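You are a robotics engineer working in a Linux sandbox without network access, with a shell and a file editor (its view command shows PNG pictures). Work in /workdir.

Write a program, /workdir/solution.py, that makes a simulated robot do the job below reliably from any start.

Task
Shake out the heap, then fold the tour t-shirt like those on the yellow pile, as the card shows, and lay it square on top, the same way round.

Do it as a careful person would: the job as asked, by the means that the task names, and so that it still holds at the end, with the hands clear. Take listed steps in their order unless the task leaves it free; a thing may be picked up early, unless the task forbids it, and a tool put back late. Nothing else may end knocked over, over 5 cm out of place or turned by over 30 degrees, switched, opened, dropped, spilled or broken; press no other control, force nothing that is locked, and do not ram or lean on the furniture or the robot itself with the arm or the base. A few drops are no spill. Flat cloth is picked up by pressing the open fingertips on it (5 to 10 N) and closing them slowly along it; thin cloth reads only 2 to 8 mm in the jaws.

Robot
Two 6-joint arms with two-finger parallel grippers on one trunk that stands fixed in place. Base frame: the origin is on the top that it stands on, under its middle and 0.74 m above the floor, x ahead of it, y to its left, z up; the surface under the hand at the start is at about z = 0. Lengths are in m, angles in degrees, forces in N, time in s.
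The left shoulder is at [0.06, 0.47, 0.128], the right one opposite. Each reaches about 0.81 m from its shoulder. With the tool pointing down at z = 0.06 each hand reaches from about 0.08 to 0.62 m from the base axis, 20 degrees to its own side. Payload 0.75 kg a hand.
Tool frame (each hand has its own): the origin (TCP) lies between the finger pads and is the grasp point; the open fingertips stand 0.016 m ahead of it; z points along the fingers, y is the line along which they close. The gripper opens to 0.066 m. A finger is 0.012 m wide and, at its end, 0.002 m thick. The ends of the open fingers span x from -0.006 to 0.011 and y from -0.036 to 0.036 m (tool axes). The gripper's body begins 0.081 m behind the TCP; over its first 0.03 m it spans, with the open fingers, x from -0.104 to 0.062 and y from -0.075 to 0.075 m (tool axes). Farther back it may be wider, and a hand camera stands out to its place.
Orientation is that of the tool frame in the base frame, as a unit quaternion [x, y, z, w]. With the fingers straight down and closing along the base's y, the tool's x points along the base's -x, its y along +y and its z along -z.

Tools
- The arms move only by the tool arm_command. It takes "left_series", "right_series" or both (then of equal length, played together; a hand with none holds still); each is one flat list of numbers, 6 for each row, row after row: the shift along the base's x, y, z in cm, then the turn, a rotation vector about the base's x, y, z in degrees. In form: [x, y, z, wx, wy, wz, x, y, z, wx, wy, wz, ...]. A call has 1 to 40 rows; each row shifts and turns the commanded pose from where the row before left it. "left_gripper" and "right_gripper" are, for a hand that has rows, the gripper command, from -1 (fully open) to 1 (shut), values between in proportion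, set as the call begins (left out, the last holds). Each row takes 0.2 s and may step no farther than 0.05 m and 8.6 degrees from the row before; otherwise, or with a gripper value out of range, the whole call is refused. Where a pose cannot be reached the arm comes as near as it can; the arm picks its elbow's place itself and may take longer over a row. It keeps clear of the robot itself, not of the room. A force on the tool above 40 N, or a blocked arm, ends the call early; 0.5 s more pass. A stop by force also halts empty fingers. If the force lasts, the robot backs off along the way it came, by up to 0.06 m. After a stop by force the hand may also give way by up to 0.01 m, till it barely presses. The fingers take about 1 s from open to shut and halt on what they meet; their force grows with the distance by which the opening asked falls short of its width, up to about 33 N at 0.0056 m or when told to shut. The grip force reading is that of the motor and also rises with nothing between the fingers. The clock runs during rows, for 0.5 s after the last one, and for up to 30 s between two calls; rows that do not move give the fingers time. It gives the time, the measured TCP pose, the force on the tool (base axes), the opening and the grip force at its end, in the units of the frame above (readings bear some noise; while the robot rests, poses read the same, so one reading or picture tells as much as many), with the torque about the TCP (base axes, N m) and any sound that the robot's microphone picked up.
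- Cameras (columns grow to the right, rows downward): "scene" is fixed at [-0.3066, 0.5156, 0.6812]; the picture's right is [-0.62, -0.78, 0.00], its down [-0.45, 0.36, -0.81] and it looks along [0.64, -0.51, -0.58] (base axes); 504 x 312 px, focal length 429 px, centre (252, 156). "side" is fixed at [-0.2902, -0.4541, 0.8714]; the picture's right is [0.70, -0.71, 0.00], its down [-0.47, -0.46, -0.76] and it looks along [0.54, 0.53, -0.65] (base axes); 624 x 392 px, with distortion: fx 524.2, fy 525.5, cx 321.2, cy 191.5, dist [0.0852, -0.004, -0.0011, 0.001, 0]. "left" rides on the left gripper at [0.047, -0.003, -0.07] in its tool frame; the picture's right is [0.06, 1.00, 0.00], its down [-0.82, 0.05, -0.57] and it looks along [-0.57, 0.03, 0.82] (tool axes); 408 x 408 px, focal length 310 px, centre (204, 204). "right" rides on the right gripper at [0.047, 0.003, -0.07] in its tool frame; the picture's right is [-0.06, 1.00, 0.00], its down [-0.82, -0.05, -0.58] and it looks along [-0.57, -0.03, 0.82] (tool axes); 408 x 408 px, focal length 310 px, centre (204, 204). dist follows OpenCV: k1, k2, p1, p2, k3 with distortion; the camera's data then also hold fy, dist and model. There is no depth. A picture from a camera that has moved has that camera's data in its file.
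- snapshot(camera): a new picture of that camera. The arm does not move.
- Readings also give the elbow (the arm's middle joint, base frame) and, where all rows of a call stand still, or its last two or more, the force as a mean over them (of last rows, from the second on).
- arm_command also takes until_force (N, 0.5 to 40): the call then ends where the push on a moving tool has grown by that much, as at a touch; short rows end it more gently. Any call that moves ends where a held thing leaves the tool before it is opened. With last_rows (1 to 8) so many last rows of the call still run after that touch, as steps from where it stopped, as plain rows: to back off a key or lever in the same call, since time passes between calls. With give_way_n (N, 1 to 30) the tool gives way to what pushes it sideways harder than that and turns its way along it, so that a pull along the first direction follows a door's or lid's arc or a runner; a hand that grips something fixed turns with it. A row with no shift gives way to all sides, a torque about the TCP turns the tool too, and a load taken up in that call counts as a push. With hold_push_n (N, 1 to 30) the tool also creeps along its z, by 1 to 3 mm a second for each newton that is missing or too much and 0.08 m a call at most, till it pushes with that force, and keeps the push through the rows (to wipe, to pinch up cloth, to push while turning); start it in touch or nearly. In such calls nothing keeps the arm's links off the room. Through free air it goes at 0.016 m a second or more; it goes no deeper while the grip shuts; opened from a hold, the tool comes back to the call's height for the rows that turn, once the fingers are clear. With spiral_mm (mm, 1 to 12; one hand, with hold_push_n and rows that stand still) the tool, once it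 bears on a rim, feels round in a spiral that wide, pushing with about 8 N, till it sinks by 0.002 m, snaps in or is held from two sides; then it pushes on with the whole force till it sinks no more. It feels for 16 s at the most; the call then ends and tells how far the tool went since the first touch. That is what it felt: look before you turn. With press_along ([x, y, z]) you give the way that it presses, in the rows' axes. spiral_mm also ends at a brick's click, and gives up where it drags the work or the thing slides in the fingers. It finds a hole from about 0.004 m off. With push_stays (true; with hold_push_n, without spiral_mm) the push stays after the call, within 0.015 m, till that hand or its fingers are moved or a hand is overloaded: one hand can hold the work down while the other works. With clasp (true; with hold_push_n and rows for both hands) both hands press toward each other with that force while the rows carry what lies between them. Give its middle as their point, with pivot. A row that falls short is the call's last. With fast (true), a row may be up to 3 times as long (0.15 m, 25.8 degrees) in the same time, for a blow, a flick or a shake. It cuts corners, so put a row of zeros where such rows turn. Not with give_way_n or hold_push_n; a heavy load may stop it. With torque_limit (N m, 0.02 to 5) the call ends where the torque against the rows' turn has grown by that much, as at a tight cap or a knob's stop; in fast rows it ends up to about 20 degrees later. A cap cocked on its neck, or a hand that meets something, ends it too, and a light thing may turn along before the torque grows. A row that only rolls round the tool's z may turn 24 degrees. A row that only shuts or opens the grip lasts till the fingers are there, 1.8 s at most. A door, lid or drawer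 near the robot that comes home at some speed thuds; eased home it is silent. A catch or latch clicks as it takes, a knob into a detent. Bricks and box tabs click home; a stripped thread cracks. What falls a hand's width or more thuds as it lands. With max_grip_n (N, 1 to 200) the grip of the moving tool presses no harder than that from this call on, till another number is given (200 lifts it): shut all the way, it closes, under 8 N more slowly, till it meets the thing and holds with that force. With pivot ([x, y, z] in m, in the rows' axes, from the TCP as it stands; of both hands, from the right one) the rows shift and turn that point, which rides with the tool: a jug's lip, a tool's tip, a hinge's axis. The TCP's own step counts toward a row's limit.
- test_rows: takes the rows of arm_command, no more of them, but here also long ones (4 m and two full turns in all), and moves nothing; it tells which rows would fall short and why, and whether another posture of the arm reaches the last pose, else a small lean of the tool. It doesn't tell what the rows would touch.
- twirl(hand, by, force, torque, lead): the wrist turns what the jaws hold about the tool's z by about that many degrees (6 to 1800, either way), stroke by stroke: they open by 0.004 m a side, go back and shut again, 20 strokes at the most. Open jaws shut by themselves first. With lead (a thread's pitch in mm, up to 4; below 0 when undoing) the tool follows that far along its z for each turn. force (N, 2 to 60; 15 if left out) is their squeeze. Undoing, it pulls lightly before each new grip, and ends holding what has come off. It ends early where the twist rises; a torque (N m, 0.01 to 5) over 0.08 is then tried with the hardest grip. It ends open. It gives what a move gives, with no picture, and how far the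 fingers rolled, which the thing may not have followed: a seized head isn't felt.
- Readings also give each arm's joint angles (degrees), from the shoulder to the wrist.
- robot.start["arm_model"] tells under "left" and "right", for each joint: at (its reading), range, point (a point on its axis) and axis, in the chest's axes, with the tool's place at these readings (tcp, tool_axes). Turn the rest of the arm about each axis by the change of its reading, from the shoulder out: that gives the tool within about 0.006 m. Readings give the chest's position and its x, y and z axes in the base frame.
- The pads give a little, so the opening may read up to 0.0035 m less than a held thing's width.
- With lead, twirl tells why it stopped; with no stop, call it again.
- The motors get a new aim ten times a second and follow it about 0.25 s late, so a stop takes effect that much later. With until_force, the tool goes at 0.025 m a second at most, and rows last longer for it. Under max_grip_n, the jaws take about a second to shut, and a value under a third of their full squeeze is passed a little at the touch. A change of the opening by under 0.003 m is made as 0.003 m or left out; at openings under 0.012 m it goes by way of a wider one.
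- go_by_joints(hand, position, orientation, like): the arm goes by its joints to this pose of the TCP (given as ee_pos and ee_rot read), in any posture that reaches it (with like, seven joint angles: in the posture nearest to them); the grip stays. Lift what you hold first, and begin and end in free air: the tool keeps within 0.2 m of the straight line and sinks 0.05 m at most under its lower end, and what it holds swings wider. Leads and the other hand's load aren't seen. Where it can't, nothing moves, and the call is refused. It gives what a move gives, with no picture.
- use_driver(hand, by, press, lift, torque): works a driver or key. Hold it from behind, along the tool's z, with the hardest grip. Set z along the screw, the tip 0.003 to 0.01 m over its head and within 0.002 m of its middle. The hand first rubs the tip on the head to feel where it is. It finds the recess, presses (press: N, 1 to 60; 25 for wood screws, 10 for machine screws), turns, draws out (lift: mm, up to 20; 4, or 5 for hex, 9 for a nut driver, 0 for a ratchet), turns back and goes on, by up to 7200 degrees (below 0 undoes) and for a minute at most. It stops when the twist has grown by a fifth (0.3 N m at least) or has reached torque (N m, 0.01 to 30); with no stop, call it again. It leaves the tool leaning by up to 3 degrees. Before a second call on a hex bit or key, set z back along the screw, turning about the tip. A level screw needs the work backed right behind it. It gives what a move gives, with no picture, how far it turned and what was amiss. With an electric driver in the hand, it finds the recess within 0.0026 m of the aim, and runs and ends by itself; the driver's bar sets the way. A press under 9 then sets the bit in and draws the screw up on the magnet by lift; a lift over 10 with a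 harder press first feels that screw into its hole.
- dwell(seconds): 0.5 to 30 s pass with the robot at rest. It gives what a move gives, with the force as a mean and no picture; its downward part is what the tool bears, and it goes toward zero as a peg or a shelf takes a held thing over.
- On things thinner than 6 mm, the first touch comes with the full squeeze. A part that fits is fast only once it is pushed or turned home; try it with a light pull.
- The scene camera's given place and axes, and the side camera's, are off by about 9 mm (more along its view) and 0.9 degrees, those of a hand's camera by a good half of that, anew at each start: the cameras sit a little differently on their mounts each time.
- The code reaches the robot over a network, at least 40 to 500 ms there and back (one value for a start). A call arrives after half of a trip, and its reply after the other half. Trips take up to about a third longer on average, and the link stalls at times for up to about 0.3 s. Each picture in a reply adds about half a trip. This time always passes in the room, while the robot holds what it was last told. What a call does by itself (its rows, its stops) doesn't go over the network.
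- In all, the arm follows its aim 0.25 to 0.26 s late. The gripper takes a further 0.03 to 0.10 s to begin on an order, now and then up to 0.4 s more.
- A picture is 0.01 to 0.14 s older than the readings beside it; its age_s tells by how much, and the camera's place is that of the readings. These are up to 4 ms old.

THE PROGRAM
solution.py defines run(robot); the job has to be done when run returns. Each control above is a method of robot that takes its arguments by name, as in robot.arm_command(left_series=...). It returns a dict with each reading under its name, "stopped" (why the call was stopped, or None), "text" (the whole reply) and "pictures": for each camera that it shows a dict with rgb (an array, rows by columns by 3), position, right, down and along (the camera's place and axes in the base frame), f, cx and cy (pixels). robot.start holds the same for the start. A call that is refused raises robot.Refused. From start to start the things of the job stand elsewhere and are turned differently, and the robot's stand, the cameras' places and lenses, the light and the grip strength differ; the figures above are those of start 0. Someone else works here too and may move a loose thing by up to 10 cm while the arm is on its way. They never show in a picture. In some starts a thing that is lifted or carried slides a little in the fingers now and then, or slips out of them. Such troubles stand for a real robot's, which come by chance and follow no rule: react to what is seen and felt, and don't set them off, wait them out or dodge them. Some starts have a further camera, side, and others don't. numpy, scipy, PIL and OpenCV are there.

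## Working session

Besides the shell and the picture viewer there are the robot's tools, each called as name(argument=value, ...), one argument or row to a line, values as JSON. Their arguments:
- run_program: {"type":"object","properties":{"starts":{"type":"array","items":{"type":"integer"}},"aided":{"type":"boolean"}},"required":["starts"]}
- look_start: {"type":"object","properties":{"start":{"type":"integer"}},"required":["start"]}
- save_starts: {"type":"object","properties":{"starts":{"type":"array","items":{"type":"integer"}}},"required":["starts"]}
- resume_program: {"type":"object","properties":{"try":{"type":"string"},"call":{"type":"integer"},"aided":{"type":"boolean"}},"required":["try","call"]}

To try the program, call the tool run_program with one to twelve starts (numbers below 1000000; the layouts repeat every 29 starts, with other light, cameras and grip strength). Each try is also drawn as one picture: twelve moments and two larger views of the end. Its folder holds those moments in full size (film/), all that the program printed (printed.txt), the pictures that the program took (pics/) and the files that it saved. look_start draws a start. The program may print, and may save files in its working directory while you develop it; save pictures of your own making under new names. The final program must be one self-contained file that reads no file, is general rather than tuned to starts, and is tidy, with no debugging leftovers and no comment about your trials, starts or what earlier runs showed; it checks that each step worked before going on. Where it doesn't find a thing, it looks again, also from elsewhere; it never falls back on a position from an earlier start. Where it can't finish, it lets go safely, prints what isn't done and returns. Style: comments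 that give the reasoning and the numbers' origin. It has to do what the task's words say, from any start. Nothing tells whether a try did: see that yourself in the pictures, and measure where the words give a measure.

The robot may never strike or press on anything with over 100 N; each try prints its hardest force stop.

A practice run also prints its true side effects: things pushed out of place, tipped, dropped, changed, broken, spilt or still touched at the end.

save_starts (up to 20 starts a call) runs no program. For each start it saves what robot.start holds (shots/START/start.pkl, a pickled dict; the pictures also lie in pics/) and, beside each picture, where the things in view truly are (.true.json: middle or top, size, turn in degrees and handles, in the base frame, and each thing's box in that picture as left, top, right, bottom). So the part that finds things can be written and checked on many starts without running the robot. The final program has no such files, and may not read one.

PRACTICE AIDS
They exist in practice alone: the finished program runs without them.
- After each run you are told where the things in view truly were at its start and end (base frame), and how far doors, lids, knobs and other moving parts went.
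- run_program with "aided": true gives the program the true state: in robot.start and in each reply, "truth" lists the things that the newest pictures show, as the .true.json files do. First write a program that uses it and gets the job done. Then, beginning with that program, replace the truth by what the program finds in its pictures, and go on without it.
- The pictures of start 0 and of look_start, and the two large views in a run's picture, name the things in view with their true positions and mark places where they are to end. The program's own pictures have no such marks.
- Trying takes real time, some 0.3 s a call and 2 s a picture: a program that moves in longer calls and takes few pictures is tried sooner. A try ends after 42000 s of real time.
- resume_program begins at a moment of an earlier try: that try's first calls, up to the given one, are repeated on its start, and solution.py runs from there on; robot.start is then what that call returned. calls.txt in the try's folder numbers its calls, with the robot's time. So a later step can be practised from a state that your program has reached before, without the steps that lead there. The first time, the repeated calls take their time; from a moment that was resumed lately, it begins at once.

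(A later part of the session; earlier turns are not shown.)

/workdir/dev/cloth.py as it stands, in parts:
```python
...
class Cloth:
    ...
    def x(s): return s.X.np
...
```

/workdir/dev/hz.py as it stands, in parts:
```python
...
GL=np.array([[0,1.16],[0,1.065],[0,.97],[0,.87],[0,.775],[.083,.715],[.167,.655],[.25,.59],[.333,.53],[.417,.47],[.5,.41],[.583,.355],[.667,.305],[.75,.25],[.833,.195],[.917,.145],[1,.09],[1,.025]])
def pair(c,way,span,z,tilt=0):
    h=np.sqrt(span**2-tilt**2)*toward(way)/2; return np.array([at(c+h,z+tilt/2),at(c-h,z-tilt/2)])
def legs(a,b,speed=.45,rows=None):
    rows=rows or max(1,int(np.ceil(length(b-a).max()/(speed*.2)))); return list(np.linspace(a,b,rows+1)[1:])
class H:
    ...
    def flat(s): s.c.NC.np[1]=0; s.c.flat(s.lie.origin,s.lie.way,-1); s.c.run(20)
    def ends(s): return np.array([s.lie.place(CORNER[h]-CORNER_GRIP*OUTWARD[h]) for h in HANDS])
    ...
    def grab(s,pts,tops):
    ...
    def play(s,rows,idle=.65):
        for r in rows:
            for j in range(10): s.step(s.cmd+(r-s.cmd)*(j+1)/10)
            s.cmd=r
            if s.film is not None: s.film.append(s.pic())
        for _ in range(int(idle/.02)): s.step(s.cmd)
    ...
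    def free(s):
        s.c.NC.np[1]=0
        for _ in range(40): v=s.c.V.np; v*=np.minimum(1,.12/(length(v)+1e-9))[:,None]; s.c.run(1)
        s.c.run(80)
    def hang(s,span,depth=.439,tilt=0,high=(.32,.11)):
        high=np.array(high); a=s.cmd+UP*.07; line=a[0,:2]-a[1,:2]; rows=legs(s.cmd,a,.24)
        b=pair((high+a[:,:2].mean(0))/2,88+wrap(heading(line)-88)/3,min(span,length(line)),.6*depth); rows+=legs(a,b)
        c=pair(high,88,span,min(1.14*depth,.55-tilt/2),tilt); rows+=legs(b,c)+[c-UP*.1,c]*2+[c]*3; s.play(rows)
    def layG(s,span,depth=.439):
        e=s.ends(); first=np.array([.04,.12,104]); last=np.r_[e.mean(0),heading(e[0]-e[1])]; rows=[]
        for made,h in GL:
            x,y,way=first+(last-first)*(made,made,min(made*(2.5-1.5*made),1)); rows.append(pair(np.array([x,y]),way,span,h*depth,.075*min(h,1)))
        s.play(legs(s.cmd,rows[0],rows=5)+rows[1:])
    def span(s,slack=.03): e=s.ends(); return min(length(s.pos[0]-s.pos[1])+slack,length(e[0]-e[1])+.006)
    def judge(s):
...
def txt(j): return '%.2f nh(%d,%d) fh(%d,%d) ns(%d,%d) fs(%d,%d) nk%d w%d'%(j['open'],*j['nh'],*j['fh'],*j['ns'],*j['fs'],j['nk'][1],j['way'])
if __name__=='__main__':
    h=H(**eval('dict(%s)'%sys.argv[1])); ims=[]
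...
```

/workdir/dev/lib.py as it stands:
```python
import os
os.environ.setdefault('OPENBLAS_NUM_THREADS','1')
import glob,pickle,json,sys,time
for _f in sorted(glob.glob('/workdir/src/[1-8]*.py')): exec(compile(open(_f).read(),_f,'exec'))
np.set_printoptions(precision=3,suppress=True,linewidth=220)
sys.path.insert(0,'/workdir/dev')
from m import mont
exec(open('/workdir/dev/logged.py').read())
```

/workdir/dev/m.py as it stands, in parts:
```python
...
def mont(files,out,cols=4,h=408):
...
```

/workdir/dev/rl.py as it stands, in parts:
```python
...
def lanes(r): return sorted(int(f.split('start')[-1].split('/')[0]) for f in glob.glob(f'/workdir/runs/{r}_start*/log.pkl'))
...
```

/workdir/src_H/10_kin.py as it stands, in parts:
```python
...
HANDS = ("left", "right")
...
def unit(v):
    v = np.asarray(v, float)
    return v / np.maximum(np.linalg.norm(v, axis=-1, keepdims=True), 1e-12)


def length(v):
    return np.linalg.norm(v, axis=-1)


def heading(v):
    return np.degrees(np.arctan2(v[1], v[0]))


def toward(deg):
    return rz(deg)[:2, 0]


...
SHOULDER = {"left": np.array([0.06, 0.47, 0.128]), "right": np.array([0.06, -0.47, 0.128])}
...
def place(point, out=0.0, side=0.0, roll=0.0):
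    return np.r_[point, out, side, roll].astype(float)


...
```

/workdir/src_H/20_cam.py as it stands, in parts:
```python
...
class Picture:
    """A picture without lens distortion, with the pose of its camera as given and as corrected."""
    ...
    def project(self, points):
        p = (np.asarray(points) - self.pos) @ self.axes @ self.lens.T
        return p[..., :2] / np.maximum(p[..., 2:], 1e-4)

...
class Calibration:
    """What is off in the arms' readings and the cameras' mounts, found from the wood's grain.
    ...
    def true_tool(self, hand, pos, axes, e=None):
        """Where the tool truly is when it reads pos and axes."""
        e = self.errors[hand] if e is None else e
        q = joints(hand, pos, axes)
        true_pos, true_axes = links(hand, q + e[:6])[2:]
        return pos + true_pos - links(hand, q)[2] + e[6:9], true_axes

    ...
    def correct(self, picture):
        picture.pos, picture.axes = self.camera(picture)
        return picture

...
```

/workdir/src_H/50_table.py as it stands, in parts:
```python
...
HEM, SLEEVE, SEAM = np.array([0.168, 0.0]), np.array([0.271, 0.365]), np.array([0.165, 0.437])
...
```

```bash
cd /workdir/dev; cat > hz2.py <<'E'
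from hz import *
import multiprocessing as mp,copy
Z=GL[:,1]
def prof(h,span,ml,mr,Z=Z,x0=.04,way0=104,rows0=5,tilt=.075,wait=0):
    e=h.ends(); a=pair(np.array([x0,.12]),way0,span,0); rows=[]
    for l,r,z in zip(ml,mr,Z):
        m=(l+r)/2; c=np.array([a[0,:2]+l*(e[0]-a[0,:2]),a[1,:2]+r*(e[1]-a[1,:2])]); t=min(m*(2.5-1.5*m),1)
        way=way0+(heading(e[0]-e[1])-way0)*t if ml is mr else heading(c[0]-c[1]); rows.append(pair(c.mean(0),way,span,z*.439,tilt*min(z,1)))
    h.play(legs(h.cmd,rows[0],rows=rows0)+[rows[0]]*wait+rows[1:])
def lin(z0,Z=Z,p=1): return np.clip((z0-Z)/(z0-.09),0,1)**p
ZF=np.array([1.16,1.05,.93,.8,.66,.52,.38,.25,.14,.07,.025])
def V1(h,s): m=lin(.97); prof(h,s,m,m)
def V2(h,s): m=lin(1.16); prof(h,s,m,m)
def V3(h,s): m=lin(.93,ZF); prof(h,s,m,m,ZF)
def V4(h,s): m=lin(1.05,ZF); prof(h,s,m,m,ZF)
def V5(h,s):
    Z=np.array([1.16,1.065,.97,.87,.8,.72,.63,.54,.45,.36,.27,.18,.1,.025]); m=np.array([0,0,0,0,.2,.36,.44,.52,.6,.68,.77,.88,1,1]); prof(h,s,m,m,Z)
def V6(h,s):
    Z=np.array([1.16,1.065,.97,.87,.84,.79,.73,.66,.58,.5,.42,.34,.26,.18,.1,.025]); m=np.array([0,0,0,0,.1,.2,.3,.38,.46,.53,.6,.68,.77,.88,1,1]); prof(h,s,m,m,Z)
def V0(h,s): h.layG(s)
def one(a):
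    kw,top,uv,names=a; h=H(layers=2,**kw); h.flat(); h.grab([h.ends()[0],h.lie.place(uv)],(0,top)); sp=h.span(); h.hang(sp,tilt=0)
    k=np.argmin(length(h.c.uv*(-1,1)-HEM*(-1,1))+abs(h.c.face)); off=(h.c.x[k]-h.cmd[1])*1e3; st=h.c.x.copy(),h.c.V.np.copy(),h.pos,list(h.hist),h.cmd; o=[]
    for n in names:
        h.c.x[:],h.c.V.np[:],h.pos,h.hist,h.cmd=st[0],st[1],st[2],list(st[3]),st[4]; globals()[n](h,sp); h.free(); o.append('   %s %s'%(n,txt(h.judge())))
    print(kw,top,uv,off.round(),'\n'+'\n'.join(o),flush=True)
if __name__=='__main__':
    N=sys.argv[1].split(); K=[(kw,top,uv,N) for kw in(dict(c=.012,mut=.3,mu=1.),dict(c=.010,mut=.5,mu=1.)) for top,uv in((0,(.151,.017)),(1,(.143,.02)),(1,(.13,.035)),(0,(.15,.05)))]
    with mp.Pool(2,maxtasksperchild=1) as p: p.map(one,K,1)
E
time python3 hz2.py "V0 V1 V2 V3 V4 V5 V6"
```

```text
{'c': 0.012, 'mut': 0.3, 'mu': 1.0} 1 (0.143, 0.02) [ -14.  -59. -316.] 
   V0 0.93 nh(55,29) fh(-43,3) ns(1,-6) fs(0,-1) nk-7 w92
   V1 1.01 nh(0,1) fh(-2,0) ns(1,-1) fs(0,0) nk-1 w90
   V2 0.89 nh(63,10) fh(-47,5) ns(14,4) fs(-6,3) nk-32 w94
   V3 1.01 nh(0,3) fh(-5,0) ns(0,-3) fs(0,0) nk-1 w91
   V4 1.02 nh(0,1) fh(-2,0) ns(0,-1) fs(0,1) nk-1 w91
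   V5 0.99 nh(3,0) fh(-44,4) ns(1,-2) fs(0,0) nk-1 w92
   V6 1.01 nh(0,1) fh(-2,0) ns(1,0) fs(0,0) nk-1 w90
{'c': 0.012, 'mut': 0.3, 'mu': 1.0} 0 (0.151, 0.017) [  14.  -94. -311.] 
   V0 1.01 nh(0,0) fh(-1,0) ns(1,-1) fs(0,0) nk0 w90
   V1 1.01 nh(1,1) fh(-1,0) ns(1,-1) fs(0,0) nk0 w91
   V2 1.01 nh(1,1) fh(-1,1) ns(3,1) fs(-1,0) nk-3 w93
   V3 1.01 nh(4,1) fh(-2,0) ns(1,-1) fs(0,0) nk-1 w90
   V4 1.01 nh(5,0) fh(-2,1) ns(0,0) fs(0,0) nk-1 w92
   V5 1.01 nh(2,1) fh(-1,0) ns(0,0) fs(0,0) nk-1 w91
   V6 1.02 nh(0,0) fh(-1,0) ns(1,0) fs(0,0) nk0 w90
{'c': 0.012, 'mut': 0.3, 'mu': 1.0} 1 (0.13, 0.035) [  32.  -52. -304.] 
   V0 0.90 nh(18,59) fh(-66,8) ns(2,-12) fs(0,-1) nk-8 w95
   V1 0.92 nh(30,45) fh(-67,8) ns(1,-6) fs(0,0) nk-3 w95
   V2 0.89 nh(50,42) fh(-76,13) ns(4,-8) fs(-1,-2) nk-6 w96
   V3 0.95 nh(0,41) fh(-45,3) ns(24,-19) fs(0,0) nk-2 w93
   V4 0.91 nh(3,57) fh(-66,8) ns(1,-10) fs(0,0) nk-4 w95
   V5 0.92 nh(12,32) fh(-59,6) ns(1,-6) fs(0,0) nk-3 w93
   V6 0.98 nh(-2,23) fh(-12,0) ns(13,-2) fs(0,1) nk-2 w92
{'c': 0.012, 'mut': 0.3, 'mu': 1.0} 0 (0.15, 0.05) [  62.  -59. -317.] 
   V0 1.01 nh(0,1) fh(-1,0) ns(1,-2) fs(0,0) nk-1 w90
   V1 1.01 nh(0,1) fh(-2,0) ns(1,-2) fs(0,0) nk-1 w91
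   V2 0.96 nh(1,23) fh(-16,2) ns(4,-7) fs(-10,10) nk-13 w95
   V3 1.01 nh(1,1) fh(-1,0) ns(1,-2) fs(0,0) nk-1 w90
   V4 1.01 nh(4,1) fh(-2,0) ns(0,-3) fs(0,0) nk-1 w92
   V5 1.01 nh(0,1) fh(-1,0) ns(1,-2) fs(0,0) nk-2 w90
   V6 1.01 nh(1,1) fh(-1,0) ns(0,-2) fs(0,0) nk-1 w90
{'c': 0.01, 'mut': 0.5, 'mu': 1.0} 0 (0.151, 0.017) [  20.  -83. -313.] 
   V0 1.01 nh(5,1) fh(-2,0) ns(1,-1) fs(0,0) nk-1 w90
   V1 1.00 nh(8,1) fh(-4,1) ns(1,-2) fs(0,0) nk-1 w91
   V2 0.98 nh(14,0) fh(-29,8) ns(1,0) fs(0,0) nk-4 w95
   V3 1.00 nh(9,1) fh(-3,0) ns(1,-2) fs(0,0) nk-1 w90
   V4 1.00 nh(9,1) fh(-4,1) ns(1,-2) fs(0,0) nk-2 w92
   V5 1.01 nh(9,0) fh(-3,1) ns(1,-1) fs(0,0) nk-2 w90
   V6 1.01 nh(6,1) fh(-2,0) ns(1,-1) fs(0,0) nk-1 w90
{'c': 0.01, 'mut': 0.5, 'mu': 1.0} 1 (0.143, 0.02) [  -7.  -48. -318.] 
   V0 0.92 nh(2,36) fh(-41,4) ns(18,-23) fs(-1,-1) nk-12 w91
   V1 0.98 nh(4,13) fh(-11,0) ns(10,-1) fs(0,0) nk-1 w90
   V2 0.88 nh(48,26) fh(-47,9) ns(4,-2) fs(-2,2) nk-29 w94
   V3 0.98 nh(6,18) fh(-16,0) ns(1,-5) fs(0,0) nk-3 w91
   V4 0.98 nh(13,20) fh(-17,0) ns(1,-5) fs(0,0) nk-2 w91
   V5 0.99 nh(3,12) fh(-9,0) ns(1,-5) fs(0,1) nk-2 w90
   V6 0.99 nh(2,16) fh(-10,0) ns(1,-4) fs(0,1) nk-2 w90
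{'c': 0.01, 'mut': 0.5, 'mu': 1.0} 1 (0.13, 0.035) [  30.  -51. -304.] 
   V0 0.91 nh(1,63) fh(-75,8) ns(2,-13) fs(-1,-2) nk-9 w95
   V1 0.93 nh(6,60) fh(-63,7) ns(31,-26) fs(0,0) nk-4 w94
   V2 0.88 nh(53,46) fh(-70,10) ns(3,-11) fs(-1,0) nk-10 w96
   V3 0.97 nh(4,37) fh(-29,0) ns(1,-5) fs(0,0) nk-3 w93
   V4 0.90 nh(38,60) fh(-55,5) ns(1,-6) fs(0,0) nk-3 w95
   V5 0.94 nh(-2,55) fh(-53,5) ns(1,-7) fs(0,1) nk-4 w94
   V6 0.94 nh(0,47) fh(-44,1) ns(24,-24) fs(0,1) nk-4 w93
{'c': 0.01, 'mut': 0.5, 'mu': 1.0} 0 (0.15, 0.05) [  57.  -49. -319.] 
   V0 1.00 nh(1,6) fh(-31,12) ns(23,-21) fs(0,2) nk-3 w91
   V1 1.00 nh(5,2) fh(-5,0) ns(1,-3) fs(0,1) nk-2 w92
   V2 0.92 nh(51,19) fh(-33,1) ns(2,-8) fs(-1,0) nk-8 w96
   V3 0.99 nh(4,6) fh(-33,6) ns(1,-4) fs(-1,2) nk-2 w91
   V4 1.00 nh(6,2) fh(-5,0) ns(1,-3) fs(-1,2) nk-3 w92
   V5 0.98 nh(0,13) fh(-31,6) ns(1,-20) fs(-1,5) nk-8 w91
   V6 1.01 nh(4,2) fh(-29,12) ns(1,-2) fs(0,1) nk-2 w90
real	2m1.631s
user	3m51.509s
sys	0m0.413s
```

```bash
cd /workdir/dev; cat > hz3.py <<'E'
# bank of hanging states
from hz2 import *
def visible(h,d,grip=.024):
    x=h.c.x[:,:2].astype(float); tip=x[np.argmax(x@toward(d))]; near=x[length(x-tip)<.05]; return tip-grip*unit(tip-near.mean(0))
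def make(a):
    k,kw,top,uv,chain=a; h=H(layers=2,**kw); h.flat(); h.grab([h.ends()[0],h.lie.place(uv)],(0,top)); sp=h.span(); h.hang(sp)
    for top in chain:
        h.layG(sp); h.free(); h.grab([visible(h,13),visible(h,-45)],(0,top)); sp=h.span(); h.hang(sp)
    st=dict(kw=kw,sp=sp,x=h.c.x.copy(),v=h.c.V.np.copy(),pos=h.pos,hist=list(h.hist),cmd=h.cmd,pins=h.pins,way0=h.way0)
    h.layG(sp); h.free(); print(a,txt(h.judge()),flush=True); return st
A,B,C=dict(c=.012,mut=.3,mu=1.),dict(c=.010,mut=.5,mu=1.),dict(c=.013,mut=.4,mu=1.,drag=.7)
K=[(A,1,(.143,.02),()),(A,1,(.13,.035),()),(A,1,(.143,.02),(0,)),(A,1,(.13,.035),(1,)),(A,1,(.12,.015),()),(A,0,(.11,.015),()),
   (B,1,(.143,.02),()),(B,1,(.13,.035),(0,)),(B,1,(.15,.04),(1,)),(B,0,(.15,.05),()),(B,0,(.1,.015),()),
   (C,1,(.135,.025),()),(C,1,(.13,.035),(0,)),(C,1,(.12,.03),(1,)),(C,0,(.09,.015),()),(C,1,(.15,.05),())]
if __name__=='__main__':
    with mp.Pool(2,maxtasksperchild=1) as p: pickle.dump(p.map(make,[(k,*a) for k,a in enumerate(K)],1),open('/tmp/bank.pkl','wb'))
E
time python3 hz3.py
```

```text
(1, {'c': 0.012, 'mut': 0.3, 'mu': 1.0}, 1, (0.13, 0.035), ()) 0.90 nh(18,59) fh(-66,8) ns(2,-12) fs(0,-1) nk-8 w95
(0, {'c': 0.012, 'mut': 0.3, 'mu': 1.0}, 1, (0.143, 0.02), ()) 0.93 nh(55,29) fh(-43,3) ns(1,-6) fs(0,-1) nk-7 w92
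(3, {'c': 0.012, 'mut': 0.3, 'mu': 1.0}, 1, (0.13, 0.035), (1,)) 0.90 nh(9,60) fh(-68,9) ns(3,-12) fs(-1,-3) nk-9 w95
(2, {'c': 0.012, 'mut': 0.3, 'mu': 1.0}, 1, (0.143, 0.02), (0,)) 0.95 nh(4,31) fh(-35,2) ns(1,-6) fs(0,0) nk-7 w94
(4, {'c': 0.012, 'mut': 0.3, 'mu': 1.0}, 1, (0.12, 0.015), ()) 0.90 nh(24,62) fh(-69,10) ns(2,-8) fs(-1,-3) nk-9 w94
(5, {'c': 0.012, 'mut': 0.3, 'mu': 1.0}, 0, (0.11, 0.015), ()) 1.01 nh(1,0) fh(0,1) ns(1,0) fs(0,-1) nk0 w96
(6, {'c': 0.01, 'mut': 0.5, 'mu': 1.0}, 1, (0.143, 0.02), ()) 0.92 nh(2,36) fh(-41,4) ns(18,-23) fs(-1,-1) nk-12 w91
(7, {'c': 0.01, 'mut': 0.5, 'mu': 1.0}, 1, (0.13, 0.035), (0,)) 0.91 nh(11,56) fh(-62,6) ns(3,-10) fs(-2,-4) nk-8 w96
(8, {'c': 0.01, 'mut': 0.5, 'mu': 1.0}, 1, (0.15, 0.04), (1,)) 0.91 nh(5,66) fh(-68,9) ns(2,-11) fs(0,-2) nk-10 w94
(9, {'c': 0.01, 'mut': 0.5, 'mu': 1.0}, 0, (0.15, 0.05), ()) 1.00 nh(1,6) fh(-31,12) ns(23,-21) fs(0,2) nk-3 w91
(10, {'c': 0.01, 'mut': 0.5, 'mu': 1.0}, 0, (0.1, 0.015), ()) 0.99 nh(5,2) fh(-52,13) ns(1,0) fs(0,-4) nk-1 w97
(11, {'c': 0.013, 'mut': 0.4, 'mu': 1.0, 'drag': 0.7}, 1, (0.135, 0.025), ()) 0.92 nh(47,40) fh(-60,7) ns(2,-9) fs(0,-1) nk-4 w94
(12, {'c': 0.013, 'mut': 0.4, 'mu': 1.0, 'drag': 0.7}, 1, (0.13, 0.035), (0,)) 0.93 nh(6,58) fh(-60,6) ns(1,-7) fs(-1,-3) nk-4 w96
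(13, {'c': 0.013, 'mut': 0.4, 'mu': 1.0, 'drag': 0.7}, 1, (0.12, 0.03), (1,)) 0.90 nh(26,64) fh(-82,14) ns(2,-6) fs(0,-3) nk-8 w96
(14, {'c': 0.013, 'mut': 0.4, 'mu': 1.0, 'drag': 0.7}, 0, (0.09, 0.015), ()) 1.00 nh(17,8) fh(0,3) ns(0,0) fs(0,-4) nk-1 w99
(15, {'c': 0.013, 'mut': 0.4, 'mu': 1.0, 'drag': 0.7}, 1, (0.15, 0.05), ()) 0.94 nh(70,33) fh(-43,2) ns(1,-9) fs(0,1) nk-3 w92
real	1m24.960s
user	2m46.899s
sys	0m0.665s
```

```bash
cd /workdir/dev; cat > r74.py <<'E'
from r5 import *
for r,n,t0,t1 in(('025',121,436,475),('025',134,565,600)):
    for k,t,w,a,rep in L(n,r):
        if t0<t<t1:
            if k=='note' and a[0] in('spots','pinch'): print(n,round(t),a[0],rep)
            elif k!='note' and k not in('snapshot',): print(n,round(t,1),k,{q:(len(v)//6 if 'series' in q else v) for q,v in a.items()} if k!='start' else '',rep.get('stopped'),rep.get('left_ee_pos'),rep.get('left_force'),rep.get('left_joint angles'))
E
python3 r74.py | cut -c1-700
```

```text
121 439.2 arm_command {'left_series': 12, 'right_series': 12, 'left_gripper': -1.0, 'right_gripper': -1.0, 'fast': True} None [0.3691, 0.3112, 0.4806] [2.7, 0.0, 1.7] [19.1, -7.7, 0.0, 53.9, 14.2, 99.3, 160.4]
121 439 spots {'spots': {'left': {'inner': array([0.048, 0.28 ]), 'outward': np.float64(179.77437642424138), 'opening': 0.034, 'skews': [-75, -60, -45, -30, -15, 0, 15, 30, 45, 60], 'height': 0.0, 'thickness': 0.0, 'unroll': 0.0}, 'right': {'inner': array([ 0.134, -0.052]), 'outward': np.float64(-180.22562357575865), 'opening': 0.034, 'skews': [-30, -15, 0, 15, 30, 45, 60, 75, 90, 105], 'height': 0.0, 'thickness': 0.0, 'unroll': 0.0}}}
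121 439.2 test_rows {'left_series': 18, 'right_series': 18} None None None None
121 444.8 arm_command {'left_series': 18, 'right_series': 18, 'left_gripper': -0.030303030303030276, 'right_gripper': -0.030303030303030276, 'fast': True} None [0.028, 0.281, 0.0191] [1.0, 7.6, 37.1] [96.8, -10.6, 0.0, 146.8, 3.5, 49.7, 6.6]
121 446.0 arm_command {'right_series': 1} stopped in row 1 (left hand): the force on the tool passed its limit at 41 N (the readings are from after the stop); the commanded pose is now the measured one [0.0281, 0.2813, 0.0197] [0.2, 0.9, 7.8] [96.8, -10.8, 0.0, 146.7, 3.5, 49.9, 6.6]
121 447.5 arm_command {'left_series': 4, 'right_series': 4, 'left_gripper': 1.0, 'right_gripper': 1.0} None [0.0285, 0.2814, 0.0198] [1.6, 0.9, 5.9] [96.8, -10.8, 0.0, 146.7, 3.3, 49.9, 6.6]
121 448 pinch {'w': {'left': 0.0022, 'right': 0.0022}, 'pose': {'left': array([ 0.031,  0.276,  0.013, -5.936, -0.876, -8.396]), 'right': array([ 0.117, -0.05 ,  0.008,  0.   ,  0.   , -7.527])}}
121 450.5 arm_command {'left_series': 11, 'right_series': 11, 'fast': True} None [0.33, 0.2853, 0.0369] [-4.7, 0.3, 1.2] [21.7, 31.9, 0.0, 95.0, 21.1, 96.7, -71.3]
121 453.7 arm_command {'left_series': 4, 'right_series': 4, 'left_gripper': 0.09090909090909094, 'right_gripper': 0.09090909090909094, 'fast': True} None [0.3691, 0.2901, 0.127] [0.7, -1.1, -1.1] [18.7, 29.7, 0.0, 79.9, 23.0, 113.9, -64.8]
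121 454.7 go_by_joints {'hand': 'right', 'position': [0.32071113430218295, -0.05199782354295262, 0.13467847065257754], 'orientation': [-0.6196734661026531, 0.6886132833315813, 0.2839399115048539, -0.24737556080227266], 'like': [45.15127533488644, 49.08333529653695, 0.0, 41.23546800290633, 37.45417722154872, 115.12318126121765, -30.278434788219727]} None [0.3686, 0.2902, 0.1281] [-0.4, -1.1, -2.3] [18.7, 29.7, 0.0, 79.8, 23.0, 114.2, -64.6]
121 457.9 arm_command {'left_series': 12, 'right_series': 12, 'left_gripper': -1.0, 'right_gripper': -1.0, 'fast': True} None [0.3724, 0.3077, 0.4888] [-1.9, 0.5, -5.4] [19.9, -4.7, 0.0, 48.0, 13.8, 102.4, 161.9]
121 458 spots {'spots': {'left': {'inner': array([0.534, 0.279]), 'outward': np.float64(-0.14915809291512971), 'opening': 0.034, 'skews': [-60, -45, -30, -15, 0, 15, 30, 45, 60, 75], 'height': 0.0, 'thickness': 0.0, 'unroll': 0.0}, 'right': {'inner': array([ 0.436, -0.066]), 'outward': np.float64(-0.14915809291507998), 'opening': 0.034, 'skews': [-120, -105, -90, -75, -60, -45, -30, -15, 0, 15], 'height': 0.0, 'thickness': 0.0, 'unroll': 0.0}}}
121 457.9 test_rows {'left_series': 16, 'right_series': 16} None None None None
121 463.7 arm_command {'left_series': 16, 'right_series': 16, 'left_gripper': -0.030303030303030276, 'right_gripper': -0.030303030303030276, 'fast': True} None [0.5467, 0.2749, 0.0197] [-0.6, -1.0, 5.8] [18.4, 40.2, 0.0, 69.6, 9.7, 69.9, -73.5]
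121 465.6 arm_command {'left_series': 4, 'right_series': 4, 'left_gripper': 1.0, 'right_gripper': 1.0} None [0.5477, 0.2744, 0.0199] [-3.1, 0.0, 8.4] [18.4, 40.1, 0.0, 69.8, 9.7, 69.3, -73.6]
121 466 pinch {'w': {'left': 0.0025, 'right': 0.0025}, 'pose': {'left': array([ 0.551,  0.279,  0.013,  2.158, -5.598, 68.915]), 'right': array([  0.453,  -0.064,   0.013,   0.   ,   0.   , -43.927])}}
121 468.6 arm_command {'left_series': 11, 'right_series': 11, 'fast': True} None [0.2515, 0.2973, 0.0361] [0.5, -0.1, 2.2] [67.8, -8.3, 0.0, 149.8, -55.3, 43.1, 22.2]
121 470.6 arm_command {'left_series': 4, 'right_series': 4, 'left_gripper': 0.09090909090909094, 'right_gripper': 0.09090909090909094, 'fast': True} None [0.2188, 0.2944, 0.1351] [0.2, -1.0, -2.2] [75.5, -27.8, 0.0, 141.5, -37.6, 64.2, -3.7]
121 473.6 arm_command {'left_series': 11, 'right_series': 11, 'left_gripper': -1.0, 'right_gripper': -1.0, 'fast': True} None [0.368, 0.3049, 0.4912] [-3.1, 1.1, -6.5] [20.7, -5.2, 0.0, 48.2, 13.4, 102.3, 161.8]
121 474 spots {'spots': {'left': {'inner': array([ 0.222, -0.053]), 'outward': np.float64(267.44014532073885), 'opening': 0.036, 'skews': range(-50, 51, 10), 'height': 0.0, 'thickness': 0.002, 'unroll': 0.0}, 'right': {'inner': array([ 0.346, -0.061]), 'outward': np.float64(267.44014532073885), 'opening': 0.036, 'skews': range(-50, 51, 10), 'height': 0.0, 'thickness': 0.002, 'unroll': 0.0}}}
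121 473.6 test_rows {'left_series': 21, 'right_series': 21} None None None None
134 565.2 arm_command {'left_series': 22, 'right_series': 22, 'fast': True} None [0.5042, 0.3233, 0.0257] [0.7, -1.2, 1.0] [16.9, 30.3, 0.0, 85.9, 3.7, 65.2, -79.4]
134 567.6 arm_command {'left_series': 7, 'right_series': 7, 'left_gripper': 0.09090909090909094, 'right_gripper': 0.09090909090909094, 'fast': True} None [0.5317, 0.3168, 0.1246] [-1.1, -0.1, -2.3] [16.4, 31.6, 0.0, 63.9, 3.9, 87.6, -79.5]
134 570.6 arm_command {'left_series': 12, 'right_series': 12, 'left_gripper': -1.0, 'right_gripper': -1.0, 'fast': True} None [0.3764, 0.3062, 0.4766] [-1.0, 0.4, -4.3] [19.7, -7.0, 0.0, 54.3, 13.9, 97.9, 161.3]
134 571 spots {'spots': {'left': {'inner': array([0.006, 0.275]), 'outward': np.float64(187.23857468685117), 'opening': 0.034, 'skews': [-75, -60, -45, -30, -15, 0, 15, 30, 45, 60], 'height': 0.0, 'thickness': 0.0, 'unroll': 0.0}, 'right': {'inner': array([ 0.153, -0.057]), 'outward': np.float64(-172.76142531314883), 'opening': 0.034, 'skews': [-30, -15, 0, 15, 30, 45, 60, 75, 90, 105], 'height': 0.0, 'thickness': 0.0, 'unroll': 0.0}}}
134 570.6 test_rows {'left_series': 17, 'right_series': 17} None None None None
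134 575.7 arm_command {'left_series': 17, 'right_series': 17, 'left_gripper': -0.030303030303030276, 'right_gripper': -0.030303030303030276, 'fast': True} stopped in row 17 (left hand): the force on the tool passed its limit at 40 N (the readings are from after the stop); the commanded pose is now the measured one [-0.0117, 0.2723, 0.0181] [-0.2, 0.6, 5.3] [108.3, -11.6, 0.0, 147.7, 2.6, 42.8, 27.0]
134 576 pinch {'w': {'left': 0.0339, 'right': 0.0337}, 'pose': {'left': array([ -0.01 ,   0.271,   0.018,   1.18 ,   0.046, -25.63 ]), 'right': array([  0.139,  -0.063,   0.021,   0.463,   0.757, -17.851])}}
134 577.1 arm_command {'left_series': 4, 'right_series': 4, 'left_gripper': -0.030303030303030276, 'right_gripper': -0.030303030303030276, 'fast': True} None [-0.0125, 0.2732, 0.1292] [-0.9, 0.4, -1.8] [108.0, -25.6, 0.0, 134.2, 2.5, 71.2, 26.9]
134 577.9 go_by_joints {'hand': 'left', 'position': [-0.013791280240379683, 0.27386617946980063, 0.13800496878468096], 'orientation': [0.6463955539817982, 0.7626478651550547, -0.017291779511036453, -0.01555686113402788], 'like': [108.3363015520266, -26.87003139775723, 0.0, 133.35193852387187, 2.5123068409620304, 72.36161366073341, 27.032052590008878]} None [-0.0124, 0.2752, 0.1335] [-0.7, -2.4, 0.0] [108.2, -26.4, 0.0, 133.9, 2.5, 72.1, 26.9]
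134 578.7 go_by_joints {'hand': 'right', 'position': [0.14309854253973842, -0.0627116413928266, 0.1381574366129048], 'orientation': [0.7577791531590663, -0.6521771559835752, 0.01333377188048319, -0.016059974412903785], 'like': [79.54771583403414, 12.112926986984878, 0.0, 91.60374983543736, -2.321534421817946, 75.47482089099891, -18.452424187470204]} None [-0.0124, 0.2752, 0.1335] [-0.1, -3.2, -0.5] [108.2, -26.4, 0.0, 133.9, 2.5, 72.2, 26.9]
134 581.9 arm_command {'left_series': 13, 'right_series': 13, 'left_gripper': -1.0, 'right_gripper': -1.0, 'fast': True} None [0.3719, 0.3056, 0.4789] [-3.3, 0.9, -5.6] [19.3, -8.5, 0.0, 56.1, 15.3, 96.5, 161.3]
134 582 spots {'spots': {'left': {'inner': array([0.006, 0.274]), 'outward': np.float64(187.21751326456803), 'opening': 0.034, 'skews': [-90, -75, -60, -45, -30, -15, 0, 15, 30, 45], 'height': 0.0, 'thickness': 0.0, 'unroll': 0.0}, 'right': {'inner': array([ 0.153, -0.059]), 'outward': np.float64(-172.782486735432), 'opening': 0.034, 'skews': [-15, 0, 15, 30, 45, 60, 75, 90, 105, 120], 'height': 0.0, 'thickness': 0.0, 'unroll': 0.0}}}
134 581.9 test_rows {'left_series': 17, 'right_series': 17} None None None None
134 586.5 arm_command {'left_series': 17, 'right_series': 17, 'left_gripper': -0.030303030303030276, 'right_gripper': -0.030303030303030276, 'fast': True} None [-0.014, 0.2689, 0.0174] [0.6, 6.2, 33.3] [108.5, -10.1, 0.0, 146.3, 2.6, 43.6, 28.3]
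134 588.5 arm_command {'left_series': 4, 'right_series': 4, 'left_gripper': 1.0, 'right_gripper': 1.0} None [-0.0116, 0.2649, 0.0175] [3.0, 0.9, 27.3] [108.0, -10.1, 0.0, 146.3, 2.0, 42.7, 28.0]
134 588 pinch {'w': {'left': 0.0025, 'right': 0.0022}, 'pose': {'left': array([ -0.011,   0.27 ,   0.013,   0.   ,   0.   , -26.76 ]), 'right': array([  0.135,  -0.059,   0.013,   0.   ,   0.   , -17.617])}}
134 591.3 arm_command {'left_series': 11, 'right_series': 11, 'fast': True} None [0.2982, 0.3159, 0.0264] [-3.9, 0.3, 1.5] [17.2, 25.4, 0.0, 109.1, 22.6, 87.7, -70.1]
134 593.2 arm_command {'left_series': 4, 'right_series': 4, 'left_gripper': 0.09090909090909094, 'right_gripper': 0.09090909090909094, 'fast': True} None [0.3336, 0.324, 0.1227] [-0.2, -1.0, -3.0] [13.5, 19.8, 0.0, 96.6, 24.0, 105.5, -63.1]
134 596.0 arm_command {'left_series': 11, 'right_series': 11, 'left_gripper': -1.0, 'right_gripper': -1.0, 'fast': True} None [0.3713, 0.3065, 0.483] [-3.7, 1.6, -5.3] [18.9, -7.8, 0.0, 54.3, 15.8, 97.7, 161.7]
134 596 spots {'spots': {'left': {'inner': array([0.494, 0.333]), 'outward': np.float64(9.206276424895464), 'opening': 0.034, 'skews': [-60, -45, -30, -15, 0, 15, 30, 45, 60, 75], 'height': 0.0, 'thickness': 0.0, 'unroll': 0.0}, 'right': {'inner': array([ 0.459, -0.022]), 'outward': np.float64(9.206276424895453), 'opening': 0.034, 'skews': [-105, -90, -75, -60, -45, -30, -15, 0, 15, 30], 'height': 0.0, 'thickness': 0.0, 'unroll': 0.0}}}
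134 596.0 test_rows {'left_series': 15, 'right_series': 15} None None None None
```

```bash
cd /workdir/dev; cat > hz4.py <<'E'
from hz2 import *
B=pickle.load(open('/tmp/bank.pkl','rb')); HS={}
def load(st):
    key=str(st['kw'])
    if key not in HS: HS[key]=H(layers=2,**st['kw'])
    h=HS[key]; h.c.x[:],h.c.V.np[:],h.pos,h.hist,h.cmd,h.pins,h.way0=st['x'],st['v'],st['pos'],list(st['hist']),st['cmd'],st['pins'],st['way0']; return h
def shape(z0=.87,f=.1,d=.045,n=3,rest=8,p=1.,tilt=.075,sl=0,top=3,rows0=5,wait=0,zend=.1):
    Z=list(np.linspace(1.16,z0,top+1)); m=[0]*(top+1)
    for k in range(1,n+1): Z.append(z0-d*k); m.append(f*k)
    za,ma=Z[-1],m[-1]
    for t in np.linspace(0,1,rest+1)[1:]: Z.append(za+(zend-za)*t); m.append(ma+(1-ma)*t**p)
    return np.array(Z+[.025]),np.array(m+[1])
def one(a):
    P,k=a; h=load(B[k]); sp=B[k]['sp']+P.get('sl',0)
    if P.get('G'): h.layG(sp)
    else: Z,m=shape(**P); prof(h,sp,m,m,Z,tilt=P.get('tilt',.075),rows0=P.get('rows0',5),wait=P.get('wait',0))
    h.free(); return h.judge()
def score(J): return 'open %.3f  flat %2d  nh %3.0f fh %3.0f ns %3.0f nk %3.0f | %s'%(np.mean([j['open'] for j in J]),sum(j['open']>.97 for j in J),*[np.mean([length(j[k]) for j in J]) for k in('nh','fh','ns','nk')],' '.join('%.0f'%(100*j['open']) for j in J))
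def scan(PP,ks=(0,1,2,3,4,6,7,8,9,11,12,13,14,15)):
    with mp.Pool(2) as p:
        for P in PP: print(P,score(p.map(one,[(P,k) for k in ks],1)),flush=True)
if __name__=='__main__': scan(eval(sys.argv[1]))
E
(python3 hz4.py "[dict(G=1),dict(),dict(z0=.93),dict(z0=.81),dict(f=.14),dict(f=.14,z0=.93),dict(f=.2,n=2),dict(f=.2,n=2,z0=.93,d=.09),dict(d=.02),dict(d=.08,z0=.95),dict(p=1.4),dict(p=.8),dict(rest=5),dict(tilt=.03),dict(tilt=.11),dict(sl=-.015),dict(sl=.008),dict(f=.14,p=1.5),dict(f=.14,n=4,p=1.5),dict(top=1),dict(rows0=3)]" > /tmp/scan1.txt 2>&1 &)
cat > r75.py <<'E'
from r5 import *
rows=[]
for r in('024','025'):
  for n in lanes(r):
    G=L(n,r); sp=None
    for k,t,w,a,rep in G:
        if k=='note' and a[0]=='spots': sp=rep['spots']; calls=[]
        elif k=='arm_command' and sp: calls.append(rep)
        elif k=='note' and a[0]=='pinch' and sp:
            for h,s in sp.items():
                if s['height']==0 and s['thickness']==0 and len(calls)>1:
                    rows.append((r,n,h,length(s['inner']-SHOULDER[h][:2]),calls[0][h+'_force'][2],calls[-1][h+'_force'][2],rep['w'][h]*1e3,len(calls),calls[0][h+'_ee_pos'][2]*1e3,s['inner'][0]))
            sp=None
pickle.dump(rows,open('/tmp/press.pkl','wb'))
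for h in HANDS:
  for lo,hi in((0,.22),(.22,.28),(.28,.36),(.36,.44),(.44,.52),(.52,.7)):
    S=[x for x in rows if x[2]==h and lo<x[3]<=hi]
    if S: A=np.array([x[4:9] for x in S]); print(h,lo,hi,len(S),'land',np.percentile(A[:,0],(0,10,50,90,100)).round(),'closed',np.percentile(A[:,1],(0,10,50,90,100)).round(),'empty',(A[:,2]<.7).sum(),'deeper',(A[:,3]>2).sum())
print([(x[0],x[1],round(x[4]),round(x[5]),round(x[6],1),x[7]) for x in rows if x[3]<.25])
E
python3 r75.py
```

```text
left 0 0.22 51 land [ 0.  2. 12. 25. 37.] closed [ 1.  2. 21. 27. 33.] empty 8 deeper 14
left 0.22 0.28 21 land [ 1.  4. 11. 24. 28.] closed [ 3.  9. 18. 28. 33.] empty 0 deeper 5
left 0.28 0.36 26 land [ 2.  3. 11. 17. 18.] closed [ 7.  8. 13. 19. 23.] empty 0 deeper 6
left 0.36 0.44 82 land [ 1.  3. 12. 17. 22.] closed [ 3.  8. 14. 17. 27.] empty 0 deeper 14
left 0.44 0.52 131 land [ 1.  4. 10. 15. 17.] closed [ 4.  8. 11. 14. 20.] empty 0 deeper 13
left 0.52 0.7 135 land [ 2.  6. 10. 13. 16.] closed [ 6.  8. 10. 13. 16.] empty 0 deeper 3
right 0.36 0.44 39 land [ 1.  2. 10. 14. 20.] closed [ 2.  8. 10. 15. 18.] empty 0 deeper 12
right 0.44 0.52 23 land [ 3.  3.  7. 10. 15.] closed [ 6.  7. 10. 11. 14.] empty 0 deeper 6
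right 0.52 0.7 286 land [ 2.  5.  8. 12. 16.] closed [ 2.  7.  9. 12. 16.] empty 5 deeper 15
[('024', 88, 1, 9, 2.2, 2), ('024', 88, 2, 4, 1.6, 2), ('024', 93, 19, 19, 2.5, 2), ('024', 93, 20, 22, 2.5, 2), ('024', 94, 11, 17, 2.2, 2), ('024', 94, 21, 21, 3.5, 2), ('024', 94, 18, 21, 1.8, 2), ('024', 94, 16, 17, 2.5, 2), ('024', 94, 20, 22, 2.2, 2), ('024', 94, 16, 23, 2.5, 2), ('024', 97, 15, 18, 2.4, 2), ('024', 97, 30, 25, 2.4, 2), ('024', 99, 4, 13, 2.4, 2), ('024', 100, 14, 23, 2.5, 2), ('024', 101, 6, 12, 2.7, 2), ('024', 101, 2, 5, 0.0, 2), ('024', 101, 2, 3, 1.5, 2), ('024', 103, 2, 4, 1.8, 2), ('024', 103, 2, 3, 3.1, 2), ('024', 103, 2, 3, 0.0, 2), ('024', 103, 2, 1, 0.0, 2), ('024', 103, 2, 2, 0.0, 2), ('024', 103, 2, 2, 0.0, 2), ('024', 103, 2, 2, 0.0, 2), ('024', 103, 2, 2, 0.0, 2), ('024', 103, 2, 2, 1.3, 2), ('024', 110, 3, 12, 2.9, 2), ('024', 110, 6, 24, 2.9, 2), ('024', 110, 14, 22, 2.6, 2), ('024', 110, 9, 26, 3.1, 2), ('024', 110, 23, 30, 4.3, 2), ('024', 110, 26, 31, 2.4, 2), ('024', 112, 22, 26, 2.3, 2), ('024', 112, 28, 28, 3.0, 2), ('024', 115, 2, 5, 1.9, 2), ('025', 121, 24, 25, 2.8, 3), ('025', 121, 22, 22, 2.2, 2), ('025', 121, 36, 29, 2.8, 3), ('025', 121, 37, 6, 2.2, 3), ('025', 123, 2, 25, 2.3, 3), ('025', 123, 0, 19, 2.7, 3), ('025', 123, 3, 20, 2.3, 3), ('025', 124, 4, 20, 2.6, 3), ('025', 126, 22, 24, 2.6, 2), ('025', 126, 17, 23, 2.6, 2), ('025', 126, 21, 21, 2.6, 2), ('025', 127, 10, 15, 2.9, 3), ('025', 127, 12, 16, 2.2, 3), ('025', 129, 25, 33, 2.6, 3), ('025', 129, 24, 27, 2.2, 3), ('025', 130, 23, 18, 2.2, 2), ('025', 130, 21, 20, 0.0, 2), ('025', 130, 23, 22, 2.7, 2), ('025', 130, 20, 22, 1.9, 2), ('025', 133, 4, 33, 2.6, 3), ('025', 133, 18, 18, 2.2, 2), ('025', 134, 13, 14, 2.3, 2), ('025', 134, 16, 20, 2.7, 2), ('025', 134, 24, 18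, 3.0, 3), ('025', 134, 18, 20, 2.3, 3), ('025', 134, 26, 30, 2.5, 3), ('025', 134, 33, 27, 2.5, 2), ('025', 136, 4, 21, 2.9, 3), ('025', 136, 5, 10, 2.7, 2), ('025', 136, 8, 19, 2.5, 2), ('025', 137, 11, 11, 2.4, 2), ('025', 137, 2, 23, 2.4, 3), ('025', 137, 3, 27, 2.4, 3), ('025', 137, 2, 27, 2.8, 3)]
```

```bash
cd /workdir/dev; sed -n 1,40p r3.py; cat r69.py; grep -n "class Picture" -A45 ../src/20_cam.py | head -80
```

```text
# r3.py round "[starts]" : fold stages with lies and spots
from rl import *
def tipsof(sp):
    if 'xy' in sp: d=toward(sp['closing'])*sp['opening']/2; return sp['xy']-d,sp['xy']+d
    if 'tips' in sp: return sp['tips']
    return sp['inner'],sp['inner']+toward(sp['outward'])*sp['opening']
def stages(n,r):
    G=L(n,r); C=Calibration(['left','right','scene','side']); out=[]; P=[]; sp=None
    for k,t,w,a,rep in G:
        if k=='note' and a[0]=='cal': C.errors=rep['errors']; wood=rep['wood']
        if k=='arm_command': P=[]
        if k=='snapshot': P.append(C.correct(Picture(a['camera'],rep['pictures'][a['camera']])))
        if k=='note' and a[0]=='look': out.append(dict(stage=a[1],t=t,P=list(P),tr=rep.get('truth'),wood=wood))
        if k=='note' and a[0] in('spread','lie') and out: out[-1]['lie']=Lie(*rep['lie']); out[-1]['rep']=rep
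        if k=='note' and a[0]=='spots' and out: out[-1].setdefault('spots',rep['spots']); sp=rep['spots']
        if k=='note' and a[0]=='pinch' and out and 'spots' in out[-1] and out[-1]['spots'] is sp and 'xy' not in list(sp.values())[0]:
            for h in sp:
                p=rep['pose'][h]; R=axes_of(h,p); c=p[:3]+R@[.002,0,TIP]; sp[h]['tips']=[(c+k*R[:,1]*sp[h]['opening']/2)[:2] for k in(-1,1)]
    return out
def draw(n,s,z=.005,k=1):
    T=Top([(p,yellowness(p.rgb)-s['wood'][p.name]) for p in s['P'] if p.name in HANDS],z); im=cv2.resize(T.rgb[...,::-1].clip(0,255).astype(np.uint8),None,fx=k,fy=k,interpolation=cv2.INTER_CUBIC); q=lambda p:tuple(((map_cell(p)+.5)*k-.5).round().astype(int).tolist())
    if 'lie' in s: cv2.line(im,q(s['lie'].place((-.1,0))),q(s['lie'].place((.1,0))),(255,255,255)); cv2.line(im,q(s['lie'].origin),q(s['lie'].place((0,.472 if s['stage']!='hem' else -.23))),(255,255,255))
    for sp in s.get('spots',{}).values(): a,b=tipsof(sp); cv2.line(im,q(a),q(b),(0,200,0),2)
    if s['tr'] and 'own_corners' in s['tr']:
        for i,c in enumerate(s['tr']['own_corners']+[s['tr']['neck']]): cv2.circle(im,q(c),2,[(0,0,255),(255,0,255),(255,0,0),(255,255,0),(255,255,255)][i],-1)
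    im=(im[70*k:400*k,90*k:470*k] if s['stage']!='end' else im[220*k:430*k,350*k:592*k]).copy(); cv2.putText(im,'%d %s t%.0f'%(n,s['stage'],s['t']),(3,14),0,.5,(255,255,255),1); return im
if __name__=='__main__':
    rows=[]
    for n in eval(sys.argv[2]):
        S=stages(n,sys.argv[1]); i=[j for j,s in enumerate(S) if s['stage']!='spread']
        if i: rows.append([draw(n,s,.045 if s['stage']=='end' else .005) for s in S[i[0]-1:][:6]])
    k=max(map(len,rows)); mont([i for r in rows for i in (r+[r[0]*0]*k)[:k]],'/workdir/view/a.jpg',k,min(330,int(2000/k*330/380)))
from r45 import *
ims=[]
for n,t0 in eval(sys.argv[1]):
    G=L(n,'025'); H=[]
    for k,t,w,a,rep in G:
        if k=='note' and a[0]=='cal': C=Calibration(rep['errors']); C.errors=rep['errors']
        if k=='snapshot' and a['camera']=='scene': pic=rep['pictures']['scene']
        if k=='note' and a[0]=='hung': H.append((t,C.correct(Picture('scene',pic)),rep))
    t,p,rep=[h for h in H if h[0]<t0][-1]; c=p.project(np.array([.32,.10,.24])); k=3.2; o=c-(78,100)
    im=cv2.warpAffine(p.rgb[...,::-1].clip(0,255).astype(np.uint8),np.array([[k,0,-k*o[0]],[0,k,-k*o[1]]]),(500,660),flags=cv2.INTER_CUBIC)
    g=im.astype(np.float32); im=((g-g.mean())*1.5+g.mean()+15).clip(0,255).astype(np.uint8)
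    for i,x in enumerate(rep['truth']['own_corners']): cv2.circle(im,tuple(((p.project(np.array(x))-o)*k).astype(int).tolist()),3,(0,0,255) if i<2 else (255,0,0),-1)
    cv2.putText(im,'%d t%d'%(n,t),(3,18),0,.7,(255,255,255),2); ims.append(im)
cv2.imwrite('/workdir/view/a.jpg',np.vstack([np.hstack(ims[:4]),np.hstack(ims[4:])]))
22:class Picture:
23-    """A picture without lens distortion, with the pose of its camera as given and as corrected."""
24-
25-    def __init__(self, name, data, opening=FULL_OPENING):
26-        self.name, self.opening = name, opening
27-        # Pixel centres lie at whole numbers here, so the given centre moves by half a pixel.
28-        self.lens = np.array([[data["f"], 0, data["cx"] - 0.5],
29-                              [0, data.get("fy", data["f"]), data["cy"] - 0.5], [0, 0, 1]])
30-        self.rgb = np.ascontiguousarray(data["rgb"], dtype=np.uint8)
31-        if data.get("dist") is not None:
32-            self.rgb = cv2.undistort(self.rgb, self.lens, np.asarray(data["dist"], float))
33-        u, _, vt = np.linalg.svd(np.column_stack([data["right"], data["down"], data["along"]]))
34-        self.given = np.asarray(data["position"], float), u @ vt
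35-        self.pos, self.axes = self.given
36-
37-    def project(self, points):
38-        p = (np.asarray(points) - self.pos) @ self.axes @ self.lens.T
39-        return p[..., :2] / np.maximum(p[..., 2:], 1e-4)
40-
41-    def rays(self, pixels):
42-        p = (np.asarray(pixels, float) - self.lens[:2, 2]) / np.diag(self.lens)[:2]
43-        return p @ self.axes[:, :2].T + self.axes[:, 2]
44-
45-    def on_plane(self, pixels, point=(0, 0, 0), normal=UP):
46-        d = self.rays(pixels)
47-        return self.pos + d * ((point - self.pos) @ normal / (d @ normal))[..., None]
48-
49-    def onto(self, image, origin, column_step, row_step, shape):
50-        """The image as it falls on a plane in the room; nothing from behind the camera."""
51-        h = self.lens @ self.axes.T @ np.column_stack([column_step, row_step, origin - self.pos])
52-        out = cv2.warpPerspective(image, h, shape[::-1], flags=cv2.INTER_LINEAR | cv2.WARP_INVERSE_MAP)
53-        out[h[2, 0] * np.arange(shape[1]) + h[2, 1] * np.arange(shape[0])[:, None] + h[2, 2] < 0.02] = 0
54-        return out
55-
56-    def on_map(self, image, z=0.0):
57-        return self.onto(image, at(MAP_CORNER, z), (0, -CELL, 0), (-CELL, 0, 0), MAP_SHAPE)
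58-
59-
60-def blur(image, sigma):
61-    return cv2.GaussianBlur(np.asarray(image, np.float32), (0, 0), sigma)
62-
63-
64-def disc(radius):
65-    return cv2.getStructuringElement(cv2.MORPH_ELLIPSE, (2 * radius + 1, 2 * radius + 1))
66-
67-
```

```bash
cd /workdir/dev; cat > r76.py <<'E'
# gripper extents: fixed camera crops with the gripper's box drawn
from r5 import *
import itertools
C=[]
for n in(121,127,129,123,134):
    G=L(n,'025'); last=None
    for k,t,w,a,rep in G:
        if k=='note' and a[0]=='cal': K=Calibration(rep['errors']); K.errors=rep['errors']
        if k=='arm_command': last=rep
        if k=='snapshot' and a['camera'] in('scene','side') and t>30:
            p=K.correct(Picture(a['camera'],rep['pictures'][a['camera']]))
            for h in HANDS:
                pos,R=K.true_tool(h,np.array(last[h+'_ee_pos']),Rotation.from_quat(last[h+'_ee_rot']).as_matrix()); v=pos-.09*R[:,2]-p.pos; c=p.project(pos-.09*R[:,2])
                if 60<c[0]<p.rgb.shape[1]-60 and 50<c[1]<p.rgb.shape[0]-60: C.append((last[h+'_width']>.03,unit(v)@R[:,0]*p.lens[0,0]/length(v),n,t,h,p,pos,R,last[h+'_width']))
ims=[]
for op in(0,1):
    S=sorted([c for c in C if c[0]==op],key=lambda c:-abs(c[1])); S=[s for s in S if s[1]>0][:6:3]+[s for s in S if s[1]<0][:6:3]
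    for _,sc,n,t,h,p,pos,R,w in S:
        k=3.8; c=p.project(pos-.08*R[:,2]); o=c-(62,62)
        im=cv2.warpAffine(p.rgb[...,::-1],np.array([[k,0,-k*o[0]],[0,k,-k*o[1]]]),(470,470),flags=cv2.INTER_CUBIC); im=(255*(im/255)**.6).astype(np.uint8)
        for y in(-.075,-.05,.05,.075):
            for z in(-.081,-.111): cv2.circle(im,tuple(((p.project(pos+R@[0,y,z])-o)*k).astype(int).tolist()),3,(0,0,255) if abs(y)>.06 else (0,255,0),-1)
        cv2.putText(im,'%d t%d %s w%.0f'%(n,t,h,w*1e3),(3,18),0,.6,(255,255,255),2); ims.append(im)
mont(ims,'/workdir/view/a.jpg',4,470)
E
python3 r76.py; cat /tmp/scan1.txt
```

```text
{'G': 1} open 0.929  flat  2  nh  53 fh  53 ns  14 nk   7 | 93 90 95 90 90 92 90 90 100 92 92 90 100 94
{} open 0.983  flat  8  nh  26 fh  25 ns   5 nk   3 | 101 98 101 96 97 99 95 96 101 99 97 95 101 100
```

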